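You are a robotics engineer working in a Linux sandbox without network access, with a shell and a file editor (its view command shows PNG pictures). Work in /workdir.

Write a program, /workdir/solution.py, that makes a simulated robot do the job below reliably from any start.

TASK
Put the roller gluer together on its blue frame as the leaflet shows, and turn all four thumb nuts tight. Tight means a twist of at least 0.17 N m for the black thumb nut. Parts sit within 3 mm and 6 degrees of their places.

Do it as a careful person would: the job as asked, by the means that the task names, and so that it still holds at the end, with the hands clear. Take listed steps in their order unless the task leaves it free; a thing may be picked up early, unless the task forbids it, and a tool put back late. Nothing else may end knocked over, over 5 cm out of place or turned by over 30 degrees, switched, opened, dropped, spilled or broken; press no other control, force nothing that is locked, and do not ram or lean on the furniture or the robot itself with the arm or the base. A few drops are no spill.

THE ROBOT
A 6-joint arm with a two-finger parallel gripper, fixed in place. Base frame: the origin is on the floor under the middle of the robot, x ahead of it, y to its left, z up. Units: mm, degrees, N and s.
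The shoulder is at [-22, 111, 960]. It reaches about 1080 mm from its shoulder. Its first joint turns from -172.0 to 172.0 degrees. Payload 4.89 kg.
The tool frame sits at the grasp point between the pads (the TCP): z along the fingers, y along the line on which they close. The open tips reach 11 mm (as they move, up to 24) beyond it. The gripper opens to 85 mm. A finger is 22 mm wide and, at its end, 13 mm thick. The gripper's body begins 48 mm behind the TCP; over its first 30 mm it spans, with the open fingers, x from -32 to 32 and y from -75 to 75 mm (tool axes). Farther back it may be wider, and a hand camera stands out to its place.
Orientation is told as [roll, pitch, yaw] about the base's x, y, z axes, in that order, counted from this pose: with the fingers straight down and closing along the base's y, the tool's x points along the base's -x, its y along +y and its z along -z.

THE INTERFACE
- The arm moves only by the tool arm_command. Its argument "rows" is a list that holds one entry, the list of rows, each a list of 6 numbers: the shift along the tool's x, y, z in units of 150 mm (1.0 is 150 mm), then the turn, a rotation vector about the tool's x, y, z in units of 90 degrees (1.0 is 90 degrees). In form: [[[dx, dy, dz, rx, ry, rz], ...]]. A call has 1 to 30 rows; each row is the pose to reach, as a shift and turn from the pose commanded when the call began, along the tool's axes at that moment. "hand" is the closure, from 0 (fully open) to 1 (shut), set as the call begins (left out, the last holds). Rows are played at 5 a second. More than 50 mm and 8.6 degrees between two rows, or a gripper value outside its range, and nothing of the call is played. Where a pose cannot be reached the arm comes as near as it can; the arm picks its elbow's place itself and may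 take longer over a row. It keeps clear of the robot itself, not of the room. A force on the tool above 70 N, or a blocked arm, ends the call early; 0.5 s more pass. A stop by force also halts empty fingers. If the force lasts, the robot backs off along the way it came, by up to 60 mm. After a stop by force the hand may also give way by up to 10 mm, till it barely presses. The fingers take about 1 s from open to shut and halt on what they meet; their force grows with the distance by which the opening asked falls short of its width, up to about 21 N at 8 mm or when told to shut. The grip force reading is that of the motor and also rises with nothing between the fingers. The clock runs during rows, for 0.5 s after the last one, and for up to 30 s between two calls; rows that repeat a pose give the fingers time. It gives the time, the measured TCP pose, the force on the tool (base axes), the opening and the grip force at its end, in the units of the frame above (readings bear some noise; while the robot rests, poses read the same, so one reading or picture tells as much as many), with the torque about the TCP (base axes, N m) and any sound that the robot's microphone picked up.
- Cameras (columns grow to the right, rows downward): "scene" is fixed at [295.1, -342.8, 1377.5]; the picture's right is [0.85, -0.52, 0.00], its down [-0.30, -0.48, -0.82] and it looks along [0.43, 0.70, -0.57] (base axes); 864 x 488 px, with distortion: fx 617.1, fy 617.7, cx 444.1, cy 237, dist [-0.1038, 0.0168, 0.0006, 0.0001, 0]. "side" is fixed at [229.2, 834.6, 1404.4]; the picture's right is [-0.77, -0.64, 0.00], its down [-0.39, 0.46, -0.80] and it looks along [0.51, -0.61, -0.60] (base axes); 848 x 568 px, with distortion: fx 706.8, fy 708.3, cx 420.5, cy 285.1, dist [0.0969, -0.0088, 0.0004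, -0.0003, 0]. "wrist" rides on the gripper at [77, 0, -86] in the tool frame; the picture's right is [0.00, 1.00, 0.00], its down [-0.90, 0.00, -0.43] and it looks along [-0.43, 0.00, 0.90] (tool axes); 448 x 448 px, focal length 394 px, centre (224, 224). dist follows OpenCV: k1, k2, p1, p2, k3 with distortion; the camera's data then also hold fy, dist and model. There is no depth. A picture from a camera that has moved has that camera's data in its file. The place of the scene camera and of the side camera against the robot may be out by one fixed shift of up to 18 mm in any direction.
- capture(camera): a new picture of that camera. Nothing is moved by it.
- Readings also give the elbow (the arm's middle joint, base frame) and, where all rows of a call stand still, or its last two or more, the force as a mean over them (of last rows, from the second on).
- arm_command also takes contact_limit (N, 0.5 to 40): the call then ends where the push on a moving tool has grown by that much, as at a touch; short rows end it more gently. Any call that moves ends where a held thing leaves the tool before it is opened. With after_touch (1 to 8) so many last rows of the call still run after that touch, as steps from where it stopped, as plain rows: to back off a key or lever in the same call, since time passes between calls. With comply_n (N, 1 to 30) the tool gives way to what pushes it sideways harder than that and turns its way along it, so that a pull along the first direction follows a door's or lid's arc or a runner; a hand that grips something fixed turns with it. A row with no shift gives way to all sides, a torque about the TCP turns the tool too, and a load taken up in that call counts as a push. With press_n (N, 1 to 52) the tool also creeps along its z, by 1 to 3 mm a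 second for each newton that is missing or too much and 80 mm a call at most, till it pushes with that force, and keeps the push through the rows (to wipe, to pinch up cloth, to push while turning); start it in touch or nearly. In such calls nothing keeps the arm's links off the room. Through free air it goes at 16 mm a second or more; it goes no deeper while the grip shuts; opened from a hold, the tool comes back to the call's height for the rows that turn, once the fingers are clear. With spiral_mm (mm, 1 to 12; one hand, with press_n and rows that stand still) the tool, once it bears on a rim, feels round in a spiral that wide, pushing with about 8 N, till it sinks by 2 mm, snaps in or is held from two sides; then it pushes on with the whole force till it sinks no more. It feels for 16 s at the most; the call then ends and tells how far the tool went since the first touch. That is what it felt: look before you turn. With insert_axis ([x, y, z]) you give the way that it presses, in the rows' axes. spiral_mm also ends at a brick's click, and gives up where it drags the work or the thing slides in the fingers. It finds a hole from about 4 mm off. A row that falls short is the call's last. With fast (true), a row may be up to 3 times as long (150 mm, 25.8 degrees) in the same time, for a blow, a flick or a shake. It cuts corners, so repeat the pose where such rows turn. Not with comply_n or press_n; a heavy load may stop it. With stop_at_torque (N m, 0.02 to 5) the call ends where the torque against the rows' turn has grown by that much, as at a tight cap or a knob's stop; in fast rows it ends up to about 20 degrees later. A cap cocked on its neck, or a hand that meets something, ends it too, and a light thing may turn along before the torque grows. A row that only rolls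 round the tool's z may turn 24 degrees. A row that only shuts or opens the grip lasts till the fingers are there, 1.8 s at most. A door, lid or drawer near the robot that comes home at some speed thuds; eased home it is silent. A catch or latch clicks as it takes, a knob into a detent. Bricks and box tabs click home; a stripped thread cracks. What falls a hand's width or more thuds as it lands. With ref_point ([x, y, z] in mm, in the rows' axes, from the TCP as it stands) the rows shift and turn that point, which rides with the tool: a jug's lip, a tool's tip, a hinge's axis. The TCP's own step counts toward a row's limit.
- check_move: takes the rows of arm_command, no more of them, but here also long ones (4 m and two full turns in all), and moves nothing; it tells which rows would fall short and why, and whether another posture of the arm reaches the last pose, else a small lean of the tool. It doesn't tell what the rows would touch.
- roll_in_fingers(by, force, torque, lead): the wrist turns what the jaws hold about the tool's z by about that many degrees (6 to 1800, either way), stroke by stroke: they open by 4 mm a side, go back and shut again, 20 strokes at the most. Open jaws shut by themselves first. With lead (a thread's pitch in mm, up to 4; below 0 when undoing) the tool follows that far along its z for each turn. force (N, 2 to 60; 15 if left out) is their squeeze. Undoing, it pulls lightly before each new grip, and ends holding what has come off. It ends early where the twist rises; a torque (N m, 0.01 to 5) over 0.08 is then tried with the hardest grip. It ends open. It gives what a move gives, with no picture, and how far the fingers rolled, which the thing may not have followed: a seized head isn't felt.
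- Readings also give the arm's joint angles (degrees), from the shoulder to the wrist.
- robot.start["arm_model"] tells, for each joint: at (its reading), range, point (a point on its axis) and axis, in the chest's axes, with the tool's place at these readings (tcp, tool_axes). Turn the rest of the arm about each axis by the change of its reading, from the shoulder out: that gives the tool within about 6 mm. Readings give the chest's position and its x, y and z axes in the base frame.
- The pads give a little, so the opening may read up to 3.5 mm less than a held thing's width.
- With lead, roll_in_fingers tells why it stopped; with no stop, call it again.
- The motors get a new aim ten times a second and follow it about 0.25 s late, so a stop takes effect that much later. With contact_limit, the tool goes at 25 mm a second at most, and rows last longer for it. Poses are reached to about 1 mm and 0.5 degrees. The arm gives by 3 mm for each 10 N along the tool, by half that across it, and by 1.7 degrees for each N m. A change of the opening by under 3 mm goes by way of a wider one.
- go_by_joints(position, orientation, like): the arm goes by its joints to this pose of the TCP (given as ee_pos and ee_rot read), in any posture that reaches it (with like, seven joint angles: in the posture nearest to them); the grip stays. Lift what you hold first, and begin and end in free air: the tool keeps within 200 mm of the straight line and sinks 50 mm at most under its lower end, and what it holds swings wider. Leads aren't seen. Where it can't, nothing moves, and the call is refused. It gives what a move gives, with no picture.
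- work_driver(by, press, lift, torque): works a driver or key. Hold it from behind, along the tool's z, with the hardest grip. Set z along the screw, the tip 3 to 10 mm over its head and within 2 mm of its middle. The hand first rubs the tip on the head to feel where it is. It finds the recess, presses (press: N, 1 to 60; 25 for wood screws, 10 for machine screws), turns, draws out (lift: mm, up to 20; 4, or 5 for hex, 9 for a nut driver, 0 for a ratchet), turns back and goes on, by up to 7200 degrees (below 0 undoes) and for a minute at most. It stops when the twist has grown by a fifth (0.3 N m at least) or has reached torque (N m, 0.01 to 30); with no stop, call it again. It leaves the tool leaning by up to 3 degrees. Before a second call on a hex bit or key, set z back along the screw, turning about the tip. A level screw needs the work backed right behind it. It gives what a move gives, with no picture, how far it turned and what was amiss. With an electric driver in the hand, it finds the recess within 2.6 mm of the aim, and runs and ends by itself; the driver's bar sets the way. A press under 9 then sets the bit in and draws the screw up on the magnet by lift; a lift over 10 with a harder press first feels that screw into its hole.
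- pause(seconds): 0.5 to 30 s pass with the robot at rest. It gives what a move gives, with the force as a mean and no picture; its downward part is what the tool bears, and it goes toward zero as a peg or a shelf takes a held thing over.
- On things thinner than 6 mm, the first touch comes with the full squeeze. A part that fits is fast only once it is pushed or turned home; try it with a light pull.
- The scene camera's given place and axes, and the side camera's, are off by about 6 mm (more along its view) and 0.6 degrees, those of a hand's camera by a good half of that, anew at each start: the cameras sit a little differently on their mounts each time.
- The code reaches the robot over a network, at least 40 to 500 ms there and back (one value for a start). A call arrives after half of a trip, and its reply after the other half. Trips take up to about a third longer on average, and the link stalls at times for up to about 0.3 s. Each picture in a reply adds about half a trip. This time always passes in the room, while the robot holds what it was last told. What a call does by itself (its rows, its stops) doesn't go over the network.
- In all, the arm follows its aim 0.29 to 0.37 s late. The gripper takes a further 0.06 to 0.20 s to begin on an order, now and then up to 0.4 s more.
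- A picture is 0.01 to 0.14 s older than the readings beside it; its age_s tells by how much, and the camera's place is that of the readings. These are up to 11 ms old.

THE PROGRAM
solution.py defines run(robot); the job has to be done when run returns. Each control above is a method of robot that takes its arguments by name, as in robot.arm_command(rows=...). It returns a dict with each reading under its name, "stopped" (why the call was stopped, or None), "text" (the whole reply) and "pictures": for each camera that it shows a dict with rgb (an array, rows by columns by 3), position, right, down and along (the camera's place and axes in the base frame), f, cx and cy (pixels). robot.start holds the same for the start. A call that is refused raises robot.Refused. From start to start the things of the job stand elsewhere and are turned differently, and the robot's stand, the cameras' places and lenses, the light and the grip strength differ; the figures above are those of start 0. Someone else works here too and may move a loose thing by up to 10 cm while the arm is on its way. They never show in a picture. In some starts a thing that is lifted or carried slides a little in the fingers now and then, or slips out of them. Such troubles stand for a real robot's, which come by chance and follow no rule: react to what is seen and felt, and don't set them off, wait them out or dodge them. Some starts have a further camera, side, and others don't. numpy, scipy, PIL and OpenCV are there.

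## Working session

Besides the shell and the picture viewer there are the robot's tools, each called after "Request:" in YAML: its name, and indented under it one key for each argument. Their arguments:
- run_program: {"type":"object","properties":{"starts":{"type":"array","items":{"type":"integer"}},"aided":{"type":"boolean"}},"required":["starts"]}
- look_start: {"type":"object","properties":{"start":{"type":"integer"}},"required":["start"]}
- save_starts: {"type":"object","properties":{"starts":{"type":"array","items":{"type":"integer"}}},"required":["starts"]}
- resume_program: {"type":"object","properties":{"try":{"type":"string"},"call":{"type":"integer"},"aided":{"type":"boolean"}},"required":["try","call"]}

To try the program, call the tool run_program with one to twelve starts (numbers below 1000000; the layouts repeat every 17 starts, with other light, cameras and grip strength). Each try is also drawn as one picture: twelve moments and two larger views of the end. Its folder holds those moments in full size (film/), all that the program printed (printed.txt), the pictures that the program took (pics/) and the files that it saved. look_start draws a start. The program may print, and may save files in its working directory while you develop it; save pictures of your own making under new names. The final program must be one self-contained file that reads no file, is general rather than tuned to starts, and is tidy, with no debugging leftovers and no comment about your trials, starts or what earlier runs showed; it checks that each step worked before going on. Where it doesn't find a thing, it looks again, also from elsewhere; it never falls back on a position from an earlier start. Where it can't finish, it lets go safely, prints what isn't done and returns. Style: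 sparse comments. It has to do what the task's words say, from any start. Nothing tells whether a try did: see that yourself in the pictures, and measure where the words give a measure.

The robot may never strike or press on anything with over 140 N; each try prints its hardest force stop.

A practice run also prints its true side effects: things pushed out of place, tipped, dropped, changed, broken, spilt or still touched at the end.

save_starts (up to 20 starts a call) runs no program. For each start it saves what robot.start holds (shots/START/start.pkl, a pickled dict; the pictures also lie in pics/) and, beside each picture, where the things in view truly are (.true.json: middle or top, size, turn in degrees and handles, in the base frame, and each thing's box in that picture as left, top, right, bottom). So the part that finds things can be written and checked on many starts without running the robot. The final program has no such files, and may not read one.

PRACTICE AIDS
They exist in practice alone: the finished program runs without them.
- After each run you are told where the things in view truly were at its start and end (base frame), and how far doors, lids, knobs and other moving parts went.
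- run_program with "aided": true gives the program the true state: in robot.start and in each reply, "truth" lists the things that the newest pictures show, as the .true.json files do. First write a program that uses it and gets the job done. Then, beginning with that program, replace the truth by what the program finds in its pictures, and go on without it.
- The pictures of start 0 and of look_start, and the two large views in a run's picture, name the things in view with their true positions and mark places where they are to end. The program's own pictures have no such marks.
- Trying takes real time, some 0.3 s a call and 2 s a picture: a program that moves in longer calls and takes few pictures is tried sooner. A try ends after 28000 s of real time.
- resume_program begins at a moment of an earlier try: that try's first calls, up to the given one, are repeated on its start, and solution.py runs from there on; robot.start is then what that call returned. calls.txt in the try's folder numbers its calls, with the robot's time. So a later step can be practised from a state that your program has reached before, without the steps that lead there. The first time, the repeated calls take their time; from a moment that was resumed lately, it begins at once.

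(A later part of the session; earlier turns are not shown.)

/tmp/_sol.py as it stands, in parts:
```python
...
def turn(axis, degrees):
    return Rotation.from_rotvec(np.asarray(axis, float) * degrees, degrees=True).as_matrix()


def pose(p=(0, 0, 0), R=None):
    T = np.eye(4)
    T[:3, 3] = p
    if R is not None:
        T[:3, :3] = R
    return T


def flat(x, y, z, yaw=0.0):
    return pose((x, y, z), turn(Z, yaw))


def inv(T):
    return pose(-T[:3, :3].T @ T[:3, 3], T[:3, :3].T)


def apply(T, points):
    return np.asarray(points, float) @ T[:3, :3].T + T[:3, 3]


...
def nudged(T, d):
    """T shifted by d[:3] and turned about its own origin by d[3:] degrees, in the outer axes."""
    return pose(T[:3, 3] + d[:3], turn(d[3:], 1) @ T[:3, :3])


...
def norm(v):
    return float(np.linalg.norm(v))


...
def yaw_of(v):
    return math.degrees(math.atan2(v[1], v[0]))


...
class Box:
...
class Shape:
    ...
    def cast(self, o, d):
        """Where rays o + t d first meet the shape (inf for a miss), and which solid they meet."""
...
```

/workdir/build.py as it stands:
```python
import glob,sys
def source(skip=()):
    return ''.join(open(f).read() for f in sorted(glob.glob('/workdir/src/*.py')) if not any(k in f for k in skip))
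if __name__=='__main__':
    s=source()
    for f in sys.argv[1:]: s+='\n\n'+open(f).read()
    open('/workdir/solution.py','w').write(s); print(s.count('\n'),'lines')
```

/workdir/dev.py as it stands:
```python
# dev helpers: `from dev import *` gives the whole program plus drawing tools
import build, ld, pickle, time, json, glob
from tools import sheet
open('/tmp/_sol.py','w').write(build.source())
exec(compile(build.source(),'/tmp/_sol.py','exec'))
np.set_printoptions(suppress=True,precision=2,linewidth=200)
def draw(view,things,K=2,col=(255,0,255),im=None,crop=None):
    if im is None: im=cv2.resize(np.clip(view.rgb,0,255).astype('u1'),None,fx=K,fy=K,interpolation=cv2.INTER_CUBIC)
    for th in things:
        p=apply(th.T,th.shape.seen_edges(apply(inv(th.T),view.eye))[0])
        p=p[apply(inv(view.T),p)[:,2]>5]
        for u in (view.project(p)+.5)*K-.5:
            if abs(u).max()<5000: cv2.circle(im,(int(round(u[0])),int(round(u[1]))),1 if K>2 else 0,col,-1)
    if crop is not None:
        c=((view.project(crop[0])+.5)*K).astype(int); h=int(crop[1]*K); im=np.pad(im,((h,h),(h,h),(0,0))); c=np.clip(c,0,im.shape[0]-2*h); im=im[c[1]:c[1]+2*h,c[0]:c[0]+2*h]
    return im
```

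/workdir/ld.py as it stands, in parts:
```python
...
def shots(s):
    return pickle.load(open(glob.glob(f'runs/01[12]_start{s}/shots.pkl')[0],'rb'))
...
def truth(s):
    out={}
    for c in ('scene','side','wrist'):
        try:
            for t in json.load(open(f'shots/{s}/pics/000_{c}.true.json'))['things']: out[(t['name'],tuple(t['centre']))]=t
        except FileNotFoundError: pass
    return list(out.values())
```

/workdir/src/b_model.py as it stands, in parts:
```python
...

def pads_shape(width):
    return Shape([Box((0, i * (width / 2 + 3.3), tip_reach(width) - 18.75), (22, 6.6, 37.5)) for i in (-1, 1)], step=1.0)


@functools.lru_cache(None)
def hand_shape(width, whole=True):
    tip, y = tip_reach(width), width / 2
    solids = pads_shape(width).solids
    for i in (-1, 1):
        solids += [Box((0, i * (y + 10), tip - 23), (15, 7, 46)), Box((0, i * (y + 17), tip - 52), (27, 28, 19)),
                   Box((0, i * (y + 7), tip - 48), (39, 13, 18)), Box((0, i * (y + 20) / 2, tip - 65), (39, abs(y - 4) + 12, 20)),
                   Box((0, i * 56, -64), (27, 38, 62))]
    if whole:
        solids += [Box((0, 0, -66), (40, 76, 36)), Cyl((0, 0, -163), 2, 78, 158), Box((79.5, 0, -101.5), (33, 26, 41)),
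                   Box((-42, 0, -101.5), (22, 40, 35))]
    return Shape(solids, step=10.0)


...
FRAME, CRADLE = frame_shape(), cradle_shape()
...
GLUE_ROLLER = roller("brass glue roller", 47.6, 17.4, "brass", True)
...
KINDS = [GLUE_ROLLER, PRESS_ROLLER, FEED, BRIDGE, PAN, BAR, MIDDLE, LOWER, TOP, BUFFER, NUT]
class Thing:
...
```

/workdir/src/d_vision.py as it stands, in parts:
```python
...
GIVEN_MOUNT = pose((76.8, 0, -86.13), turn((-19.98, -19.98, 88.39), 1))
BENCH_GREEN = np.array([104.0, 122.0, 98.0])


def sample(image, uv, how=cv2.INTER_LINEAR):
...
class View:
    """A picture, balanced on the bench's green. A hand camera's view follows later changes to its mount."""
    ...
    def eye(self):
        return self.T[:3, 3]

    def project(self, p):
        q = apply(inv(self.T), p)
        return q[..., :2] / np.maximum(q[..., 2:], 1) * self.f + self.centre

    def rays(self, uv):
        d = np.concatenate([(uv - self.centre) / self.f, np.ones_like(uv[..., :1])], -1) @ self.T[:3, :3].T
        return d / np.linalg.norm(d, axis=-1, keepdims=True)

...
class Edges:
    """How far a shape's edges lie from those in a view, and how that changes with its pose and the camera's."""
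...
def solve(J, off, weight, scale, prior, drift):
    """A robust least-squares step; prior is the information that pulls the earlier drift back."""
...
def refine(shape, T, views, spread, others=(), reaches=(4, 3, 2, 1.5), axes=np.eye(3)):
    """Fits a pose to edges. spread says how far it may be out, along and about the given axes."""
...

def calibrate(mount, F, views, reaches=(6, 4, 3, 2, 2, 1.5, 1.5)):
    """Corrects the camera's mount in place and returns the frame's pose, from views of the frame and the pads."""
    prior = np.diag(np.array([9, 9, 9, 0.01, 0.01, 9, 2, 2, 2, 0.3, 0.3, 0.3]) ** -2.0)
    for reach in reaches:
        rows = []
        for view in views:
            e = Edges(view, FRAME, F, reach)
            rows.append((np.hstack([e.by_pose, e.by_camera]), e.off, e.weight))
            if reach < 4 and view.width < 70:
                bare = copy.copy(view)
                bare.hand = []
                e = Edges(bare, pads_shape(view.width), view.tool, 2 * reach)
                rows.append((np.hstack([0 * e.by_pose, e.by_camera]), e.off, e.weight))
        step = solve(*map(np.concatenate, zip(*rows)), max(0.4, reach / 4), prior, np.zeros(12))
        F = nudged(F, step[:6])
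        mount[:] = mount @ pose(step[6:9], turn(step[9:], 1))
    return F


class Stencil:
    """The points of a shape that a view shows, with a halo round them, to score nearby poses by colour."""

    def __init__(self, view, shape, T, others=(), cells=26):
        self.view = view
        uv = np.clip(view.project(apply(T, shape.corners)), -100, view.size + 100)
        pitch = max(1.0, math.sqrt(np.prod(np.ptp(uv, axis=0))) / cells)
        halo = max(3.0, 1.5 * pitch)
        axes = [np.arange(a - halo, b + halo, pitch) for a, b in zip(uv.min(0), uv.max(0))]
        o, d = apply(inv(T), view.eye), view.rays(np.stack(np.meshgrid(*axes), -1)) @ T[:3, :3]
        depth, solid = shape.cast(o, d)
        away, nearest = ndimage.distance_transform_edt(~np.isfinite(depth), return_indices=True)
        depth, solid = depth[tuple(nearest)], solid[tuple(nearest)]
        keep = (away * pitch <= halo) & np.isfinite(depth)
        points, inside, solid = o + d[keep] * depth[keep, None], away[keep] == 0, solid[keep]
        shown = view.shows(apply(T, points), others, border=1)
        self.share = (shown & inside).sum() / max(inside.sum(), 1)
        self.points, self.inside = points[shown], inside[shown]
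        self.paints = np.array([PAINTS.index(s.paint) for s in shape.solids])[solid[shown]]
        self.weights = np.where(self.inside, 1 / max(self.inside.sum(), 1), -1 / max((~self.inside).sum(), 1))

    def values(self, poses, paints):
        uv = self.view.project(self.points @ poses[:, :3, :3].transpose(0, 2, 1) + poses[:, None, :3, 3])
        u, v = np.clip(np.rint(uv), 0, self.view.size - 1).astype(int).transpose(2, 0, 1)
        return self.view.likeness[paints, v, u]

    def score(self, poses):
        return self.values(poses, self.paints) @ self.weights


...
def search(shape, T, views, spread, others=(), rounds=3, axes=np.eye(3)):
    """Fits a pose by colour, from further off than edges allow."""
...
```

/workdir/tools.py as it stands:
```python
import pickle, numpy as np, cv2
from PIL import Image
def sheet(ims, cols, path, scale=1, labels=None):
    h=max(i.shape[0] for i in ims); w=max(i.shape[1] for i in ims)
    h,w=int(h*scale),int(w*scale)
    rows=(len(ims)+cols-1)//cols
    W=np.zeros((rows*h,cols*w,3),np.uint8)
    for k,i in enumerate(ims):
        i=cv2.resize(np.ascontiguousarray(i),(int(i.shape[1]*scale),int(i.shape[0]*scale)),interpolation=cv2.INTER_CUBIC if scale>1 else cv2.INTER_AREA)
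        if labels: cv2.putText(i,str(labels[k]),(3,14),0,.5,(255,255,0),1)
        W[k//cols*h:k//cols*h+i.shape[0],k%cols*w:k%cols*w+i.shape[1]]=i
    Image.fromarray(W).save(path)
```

View /workdir/pics/a.png

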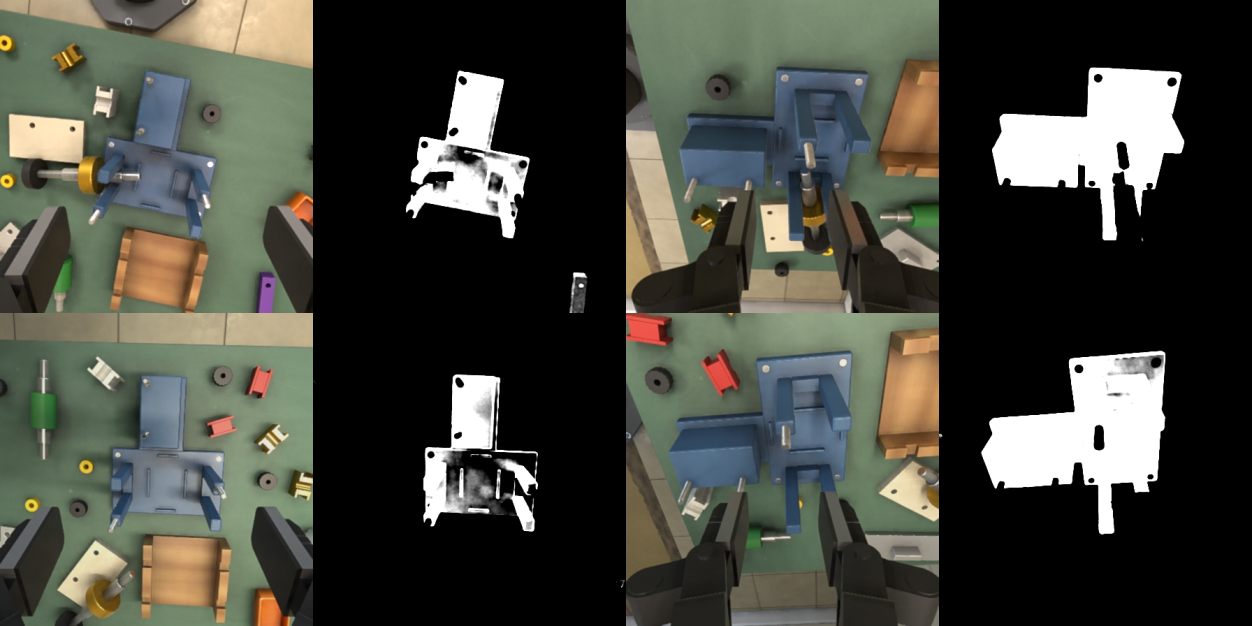

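```bash
cd /workdir && python - <<'E'
s=open('src/d_vision.py').read()
a=s.index('def calibrate('); b=s.index('class Stencil')
s=s[:a]+'''def calibrate(mount, F, views, reaches):
    """Corrects the camera's mount in place, from views of the frame; returns the frame's pose and the share of edges found."""
    prior = np.diag(np.array([9, 9, 9, 0.01, 0.01, 9, 5, 5, 5, 1, 1, 1]) ** -2.0)
    for reach in reaches:
        seen = [Edges(view, FRAME, F, reach) for view in views]
        J, K, off, weight = (np.concatenate([getattr(e, k) for e in seen]) for k in ("by_pose", "by_camera", "off", "weight"))
        step = solve(np.hstack([J, K]), off, weight, max(0.4, reach / 4), prior, np.zeros(12))
        F = nudged(F, step[:6])
        mount[:] = mount @ pose(step[6:9], turn(step[9:], 1))
    return F, sum(e.found for e in seen) / max(sum(e.count for e in seen), 1)


'''+s[b:]
open('src/d_vision.py','w').write(s)
s=open('src/b_model.py').read()
a=s.index('def pads_shape'); b=s.index('@functools.lru_cache')
s=s[:a]+s[b:]
s=s.replace('''    solids = pads_shape(width).solids
    for i in (-1, 1):
        solids += [Box((0, i * (y + 10), tip - 23), (15, 7, 46)), Box((0, i * (y + 17), tip - 52), (27, 28, 19)),
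                   Box((0, i * (y + 7), tip - 48), (39, 13, 18)), Box((0, i * (y + 20) / 2, tip - 65), (39, abs(y - 4) + 12, 20)),
                   Box((0, i * 56, -64), (27, 38, 62))]
    if whole:
''','''    solids = []
    for i in (-1, 1):
        solids += [Box((0, i * (y + 3.3), tip - 19), (22, 6.6, 38)), Box((0, i * (y + 10), tip - 23), (15, 7, 46)),
                   Box((0, i * (y + 17), tip - 52), (27, 28, 19)), Box((0, i * (y + 7), tip - 48), (39, 13, 18))]
    if whole:
        solids += [Box((0, i * 56, -64), (27, 38, 62)) for i in (-1, 1)]
''')
s=s.replace("solids += [Box((0, 0, -66), (40, 76, 36)),","solids += [Box((0, 0, -66), (40, 2 * max(y + 8, 38), 36)),")
open('src/b_model.py','w').write(s)
E
cat > t3.py <<'E'
from dev import *
import dev
from fitdim import proj
C=pickle.load(open('cal.pkl','rb')); K={k.name:k for k in KINDS}
dev.PAINTS=['wood','steel']
L={}; out={}
for s in range(17):
    if s in (2,3): continue
    sh=ld.shots(s); F,mount=C[s]; V=[View(p,mount,w) for n,p,T,w in sh]
    F,sup=calibrate(mount,F,V,(4,3,2,2,1.5,1.5))
    for v in V:
        r,g,b=np.log(v.rgb+4).transpose(2,0,1); v.likeness=np.array([1.*((r-g>.2)&(r-g<.6)&(g-b>.2)&(g-b<.6))]*2)
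    T,sc=search(CRADLE,F@flat(-15,123,0),[V[0],V[7]],(12,12,0,0,0,4),[Thing(FRAME,F)],rounds=4)
    T,su=refine(CRADLE,T,V,(5,5,.01,.01,.01,3),[Thing(FRAME,F)])
    things=[Thing(FRAME,F),Thing(CRADLE,T)]; msg=[]
    for t in ld.truth(s):
        k=K[t['name']]; T0=flat(*t['centre'],t['yaw'])
        if k is GLUE_ROLLER: T0=T0@flat(-13.5,0,0)
        things.append(Thing(k.shape,T0,k))
    for th in things[2:]:
        o=[x for x in things if x is not th]; ro=th.kind.spin is X
        T1,th.su=refine(th.shape,th.T,V,(3,3,2,6,6,2) if ro else (2,2,.5,.1,.1,2),o,reaches=(3,2,2,1.5))
        msg.append(f'{th.kind.paint[:3]}{th.su:.2f}/{norm((T1-th.T)[:3,3]):.1f}'); th.T=T1
    print(s,round(sup,2),(inv(F)@T)[:2,3].round(),round(yaw_of((inv(F)@T)[:,0])),round(su,2),' '.join(msg))
    out[s]=(F,mount,[(th.kind.name if th.kind else None,th.T) for th in things])
    uv=np.stack(np.meshgrid(np.arange(448.),np.arange(448.)),-1)
    names=['blue','steel','wood','brass','white','red','green','orange','cream','purple','yellow','black','bench','none']
    for v in V:
        depth=np.full((448,448),np.inf); lab=np.full((448,448),12); d=v.rays(uv)
        for th in things+v.hand:
            q=v.project(apply(th.T,th.shape.corners)); lo=np.clip(q.min(0)-1,0,448).astype(int); hi=np.clip(q.max(0)+2,0,448).astype(int)
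            if th in v.hand: lo,hi=(0,200),(448,448)
            w=np.s_[lo[1]:hi[1],lo[0]:hi[0]]
            if d[w].size==0: continue
            z,i=th.shape.cast(apply(inv(th.T),v.eye),d[w]@th.T[:3,:3]); good=getattr(th,'su',1)>.55
            pl=np.array([names.index(x.paint) if x.paint and good else 13 for x in th.shape.solids])
            m=z<depth[w]; depth[w][m]=z[m]; lab[w][m]=pl[i][m]
        near=cv2.dilate((lab<12).astype('u1'),np.ones((25,25)))>0
        r,g,b=np.log(v.rgb+4).transpose(2,0,1)
        for i,nm in enumerate(names[:13]):
            m=cv2.erode((lab==i).astype('u1'),np.ones((3,3) if i<12 else (5,5)))>0
            if i==12: m&=(g-r>0.02)&(g-b>-.02)&(near|(np.random.rand(448,448)<.3))
            px=v.rgb[m]; L.setdefault(nm,[]).append(px[np.random.permutation(len(px))[:400]])
pickle.dump({k:np.concatenate(v) for k,v in L.items()},open('labels.pkl','wb')); pickle.dump(out,open('fits.pkl','wb'))
E
python t3.py; python - <<'E'
import pickle,numpy as np,cv2
from PIL import Image
L=pickle.load(open('/workdir/labels.pkl','rb')); print({k:len(v) for k,v in L.items()})
W=np.full((700,1500,3),40,np.uint8)
for k,v in L.items():
    v=v[np.random.permutation(len(v))[:4000]]; s=v.sum(1)+60; a=(v[:,0]-v[:,1])/s; b=((v[:,0]+v[:,1])/2-v[:,2])/s; l=np.log(s); c=np.clip(np.median(v,0)*1.2+20,0,255)
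    W[np.clip(500-b*1100,0,699).astype(int),np.clip(300+a*1100,0,799).astype(int)]=c
    W[np.clip(500-b*1100,0,699).astype(int),np.clip(800+(l-4.4)*240,800,1499).astype(int)]=c
Image.fromarray(W).save('/workdir/pics/a.png')
E
```

```text
0 0.88 [-26. 123.] -3 0.9 bra0.99/1.1 bra0.91/1.8 whi0.94/1.4 whi0.92/1.2 red0.93/1.3 red0.98/1.7 ora0.82/1.5 bra0.91/1.4 gre0.87/1.3 ste0.93/1.1 yel0.92/0.8 yel0.95/1.6 cre0.91/1.1 pur0.99/2.1 bla0.93/1.0 bla0.96/1.3
1 0.88 [-30. 135.] 0 0.9 bra0.97/1.1 bra0.89/0.7 whi0.95/0.7 whi0.91/0.9 red0.92/0.7 red0.93/0.7 ora0.81/1.4 bra0.87/1.1 gre0.85/0.4 ste0.97/0.4 yel0.93/1.2 yel0.96/1.1 cre0.89/0.5 pur0.99/0.9 bla0.98/1.1 bla0.93/0.8
4 0.93 [-30. 135.] 0 0.97 bra0.98/0.9 bra0.98/0.7 whi0.97/1.0 whi0.95/1.1 red0.97/0.9 red0.98/1.3 ora0.83/0.9 bra0.95/1.0 gre0.91/0.9 ste0.92/1.0 yel0.98/0.4 yel0.97/1.2 cre0.94/0.9 pur0.99/1.0 bla1.00/0.5 bla0.97/1.0
5 0.84 [-30. 135.] 0 0.91 bra0.94/1.5 bra0.92/1.4 whi0.94/1.1 whi0.92/1.2 red0.95/1.3 red0.94/1.1 ora0.79/1.6 bra0.88/1.5 gre0.80/1.1 ste0.92/1.7 yel0.85/1.2 yel0.89/1.2 cre0.87/1.2 pur0.98/0.9 bla0.95/1.4 bla0.91/1.6
6 0.91 [-25. 117.] 3 0.96 bra0.96/0.6 bra0.95/0.5 whi0.91/0.6 whi0.96/0.4 red0.97/1.0 red0.95/0.5 ora0.84/0.9 bra0.82/1.3 gre0.82/0.9 ste0.90/0.4 yel0.94/0.5 yel0.92/0.6 cre0.96/0.5 pur0.97/1.0 bla0.96/0.8 bla0.97/0.5
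7 0.9 [-30. 135.] 0 0.92 bra0.98/0.9 bra0.96/0.6 whi0.96/1.1 whi0.90/1.3 red0.97/0.8 red0.97/1.1 ora0.86/0.8 bra0.91/1.0 gre0.87/0.9 ste0.87/0.9 yel0.96/1.2 yel0.92/0.9 cre0.85/0.6 pur0.99/0.6 bla0.99/1.1 bla0.98/1.2
8 0.93 [-30. 135.] 0 0.96 bra0.96/1.3 bra0.99/1.9 whi0.95/1.5 whi0.96/1.7 red0.98/1.2 red0.99/1.7 ora0.84/1.2 bra0.97/1.7 gre0.94/1.2 ste0.89/1.8 yel0.99/1.5 yel0.98/1.4 cre0.90/1.3 pur1.00/1.4 bla0.96/2.1 bla1.00/0.4
9 0.9 [-30. 135.] 0 0.93 bra0.97/1.0 bra0.97/1.0 whi0.90/1.1 whi0.88/1.1 red0.98/1.5 red0.95/0.9 ora0.80/1.2 bra0.92/1.4 gre0.89/0.8 ste0.94/1.0 yel0.88/0.9 yel0.92/1.2 cre0.83/0.9 pur0.99/1.3 bla0.96/1.2 bla0.97/1.0
10 0.91 [-34. 135.] -1 0.94 bra0.97/1.3 bra0.96/1.6 whi0.96/1.2 whi0.96/0.8 red0.99/0.6 red0.97/1.1 ora0.83/1.1 bra0.96/1.1 gre0.94/0.8 ste0.90/0.3 yel0.94/1.1 yel0.95/1.3 cre0.89/1.3 pur0.99/1.1 bla0.95/0.4 bla0.98/0.7
11 0.86 [-30. 126.] 2 0.91 bra0.99/1.7 bra0.95/0.4 whi0.94/1.1 whi0.94/1.0 red0.97/1.3 red0.99/1.5 ora0.85/0.8 bra0.90/1.4 gre0.89/1.5 ste0.96/0.5 yel0.95/0.7 yel0.98/0.2 cre0.84/1.0 pur0.95/0.9 bla0.97/0.6 bla0.92/1.0
12 0.9 [-30. 135.] 0 0.91 bra0.86/0.5 bra0.95/0.9 whi0.95/0.7 whi0.97/0.9 red0.95/0.7 red0.96/1.1 ora0.85/0.3 bra0.95/1.0 gre0.86/0.7 ste0.87/0.4 yel0.94/0.9 yel0.95/0.3 cre0.87/0.4 pur0.99/0.4 bla0.96/1.0 bla0.96/1.2
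13 0.87 [-30. 135.] 0 0.83 bra0.95/1.3 bra0.96/0.7 whi0.92/0.5 whi0.90/0.8 red0.89/1.0 red0.95/1.0 ora0.85/1.7 bra0.90/0.8 gre0.88/0.9 ste0.83/0.8 yel0.91/1.2 yel0.96/0.2 cre0.83/0.7 pur0.90/0.8 bla0.94/1.2 bla0.94/1.4
14 0.92 [-30. 135.] 0 0.97 bra0.96/0.6 bra0.98/0.8 whi0.98/0.6 whi0.97/1.2 red0.99/1.2 red0.98/0.7 ora0.87/0.5 bra0.93/1.4 gre0.97/1.2 ste0.97/1.2 yel0.96/0.8 yel1.00/1.4 cre0.83/1.2 pur0.97/1.1 bla0.97/0.3 bla0.99/0.6
15 0.86 [-30. 135.] 0 0.96 bra0.94/1.3 bra0.86/0.5 whi0.91/0.8 whi0.80/0.5 red0.92/0.9 red0.94/1.1 ora0.82/1.0 bra0.91/1.1 gre0.86/0.9 ste0.90/1.2 yel0.91/0.6 yel0.95/0.6 cre0.90/1.0 pur0.99/0.8 bla0.99/1.3 bla0.98/0.8
16 0.9 [-30. 135.] 0 0.96 bra0.94/1.5 bra0.94/1.9 whi0.92/1.3 whi0.96/1.3 red0.93/1.7 red0.97/1.6 ora0.66/1.8 bra0.93/1.1 gre0.88/1.5 ste0.94/1.7 yel0.93/1.7 yel0.87/1.1 cre0.93/0.6 pur0.93/1.0 bla0.97/1.7 bla0.95/1.2
{'blue': 55154, 'steel': 55057, 'wood': 57400, 'brass': 52274, 'white': 38048, 'red': 33480, 'green': 33520, 'orange': 25242, 'cream': 45334, 'purple': 27101, 'yellow': 31610, 'black': 48866, 'bench': 60000}
```

View /workdir/pics/a.png

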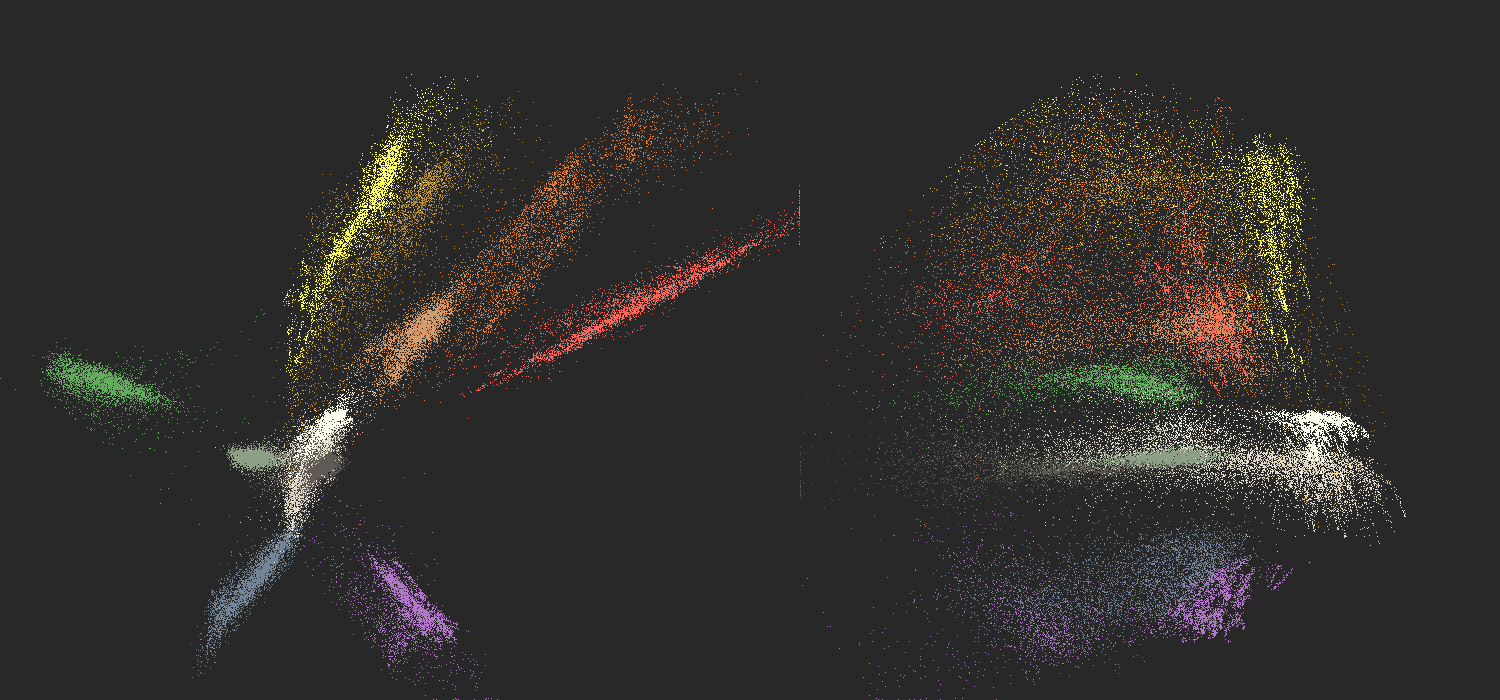

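```bash
cd /workdir && cat > pal.py <<'E'
import pickle,numpy as np
L=pickle.load(open('labels.pkl','rb')); rng=np.random.default_rng(0)
def feat(v):
    s=v.sum(-1)+60; return np.stack([100*(v[:,0]-v[:,1])/s,100*((v[:,0]+v[:,1])/2-v[:,2])/s,10*np.log(s)],-1)
N=dict(bench=1,blue=1,wood=1,steel=2,white=1,cream=2,black=1,brass=2,yellow=2,orange=1,red=1,green=1,purple=1); nu=6
out='PALETTE = [\n'
for k,n in N.items():
    x=feat(L[k].astype(float))[:20000]; ax=np.linalg.svd(x-x.mean(0),full_matrices=False)[2][0]; q=x@ax
    r=np.eye(n)[np.minimum((np.argsort(np.argsort(q))*n)//len(x),n-1)]; u=np.ones_like(r)
    for it in range(60):
        P=[];U=[];M=[]
        for j in range(n):
            w=r[:,j]*u[:,j]; m=w@x/w.sum(); d=x-m; C=(d*w[:,None]).T@d/r[:,j].sum()+np.diag([.35,.45,.5])**2
            Lc=np.linalg.cholesky(C); z=(np.linalg.solve(Lc,d.T)**2).sum(0); P.append(r[:,j].mean()*(1+z/nu)**(-(nu+3)/2)/np.diag(Lc).prod()); U.append((nu+3)/(nu+z)); M.append((m,Lc))
        r=np.array(P).T; r/=r.sum(1,keepdims=True); u=np.array(U).T
    for (m,Lc),w in zip(M,r.mean(0)):
        out+=f'    ("{k}", {tuple(float(round(v,1)) for v in m)}, {tuple(float(round(v,1))+0. for v in Lc[np.tril_indices(3)])}),\n'; print(k,round(w,2),end='; ')
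out+=']\n'; print(out); open('palette.txt','w').write(out)
E
python pal.py; python - <<'E'
s=open('/workdir/src/d_vision.py').read()
s=s.replace('''BENCH_GREEN = np.array([104.0, 122.0, 98.0])
''','''BENCH_GREEN = np.array([104.0, 122.0, 98.0])
# Each paint's mean redness, yellowness and brightness, and the lower triangle of its scatter.
'''+open('/workdir/palette.txt').read()+'''PAINTS = list(dict.fromkeys(paint for paint, _, _ in PALETTE))
''')
s=s.replace('''    def project(self, p):
        q = apply(inv(self.T), p)''','''    @functools.cached_property
    def likeness(self):
        """For each paint and pixel, from 0 to 1, how well the paint could explain the pixel."""
        r, g, b = np.maximum(self.rgb, 0).reshape(-1, 3).T
        total = r + g + b + 60
        colour = np.array([100 * (r - g) / total, 100 * ((r + g) / 2 - b) / total, 10 * np.log(total)])
        density = np.zeros((len(PAINTS), len(r)), np.float32)
        for paint, mean, lower in PALETTE:
            L = np.zeros((3, 3), np.float32)
            L[np.tril_indices(3)] = lower
            z = np.linalg.inv(L) @ (colour - np.float32(mean)[:, None])
            density[PAINTS.index(paint)] += (1 + (z * z).sum(0) / 6) ** -4.5 / L.diagonal().prod()
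        rivals = density.sum(0) - density + 3 * density[0] * (np.arange(len(PAINTS)) > 0)[:, None]
        return (density / (density + 0.15 * rivals + 2e-5)).astype(np.float16).reshape(-1, *self.rgb.shape[:2])

    def project(self, p):
        q = apply(inv(self.T), p)''')
open('/workdir/src/d_vision.py','w').write(s)
E
cat > t2.py <<'E'
from dev import *
ims=[]
for s,k in ((3,0),(2,8),(15,6),(14,7)):
    v=View(ld.shots(s)[k][1]); t=time.time(); Lk=v.likeness.astype('f4'); print(time.time()-t)
    g=lambda *n:(np.dstack([Lk[PAINTS.index(x)] for x in n])*255).astype('u1')
    ims+=[v.rgb.clip(0,255).astype('u1'),g('wood','bench','blue'),g('cream','white','steel'),g('brass','yellow','black'),g('red','green','orange')]
sheet(ims,5,'pics/a.png',.8)
E
python t2.py
```

```text
bench 1.0; blue 1.0; wood 1.0; steel 0.83; steel 0.17; white 1.0; cream 0.87; cream 0.13; black 1.0; brass 0.64; brass 0.36; yellow 0.73; yellow 0.27; orange 1.0; red 1.0; green 1.0; purple 1.0; PALETTE = [
    ("bench", (-4.2, 3.8, 59.1), (1.0, 0.0, 0.6, -0.1, 0.2, 1.5)),
    ("blue", (-4.2, -7.0, 58.4), (2.1, 2.4, 1.1, 1.9, 0.0, 2.2)),
    ("wood", (10.1, 14.7, 59.7), (1.9, 1.5, 1.3, 0.5, -1.0, 2.8)),
    ("steel", (1.2, 2.9, 63.4), (1.0, 1.6, 1.3, -1.1, -1.0, 2.2)),
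    ("steel", (0.7, 4.7, 57.5), (2.5, 1.5, 1.4, 0.7, -0.4, 1.5)),
    ("white", (0.7, 3.4, 62.4), (1.1, 0.9, 1.5, -0.1, -2.5, 2.7)),
    ("cream", (1.9, 5.8, 65.5), (1.3, 1.4, 0.9, 0.0, -0.1, 0.9)),
    ("cream", (2.5, 7.2, 60.3), (1.2, 1.1, 0.9, 0.1, -0.4, 1.9)),
    ("black", (1.7, 3.0, 55.6), (1.1, 0.3, 1.1, 1.4, -0.5, 2.7)),
    ("brass", (10.5, 26.0, 58.7), (3.4, 3.3, 2.2, -1.8, 0.2, 2.5)),
    ("brass", (2.1, 14.0, 59.7), (2.1, 4.8, 6.1, -3.1, -4.4, 3.4)),
    ("yellow", (4.7, 24.2, 63.4), (3.1, 5.0, 1.8, -0.5, 0.0, 1.0)),
    ("yellow", (8.7, 30.4, 56.4), (2.7, 2.5, 2.6, -0.8, 0.8, 2.5)),
    ("orange", (22.0, 24.7, 58.7), (5.3, 5.1, 2.5, -1.0, -0.9, 2.8)),
    ("red", (29.1, 17.2, 58.6), (6.1, 3.1, 1.0, -0.6, -2.7, 3.2)),
    ("green", (-17.9, 10.5, 57.2), (2.5, -0.6, 1.0, 0.2, 0.0, 2.3)),
    ("purple", (9.8, -9.5, 59.7), (2.0, -1.3, 1.8, 0.7, 2.0, 2.5)),
]

0.29465508460998535
0.2909984588623047
0.29151463508605957
0.22960305213928223
```

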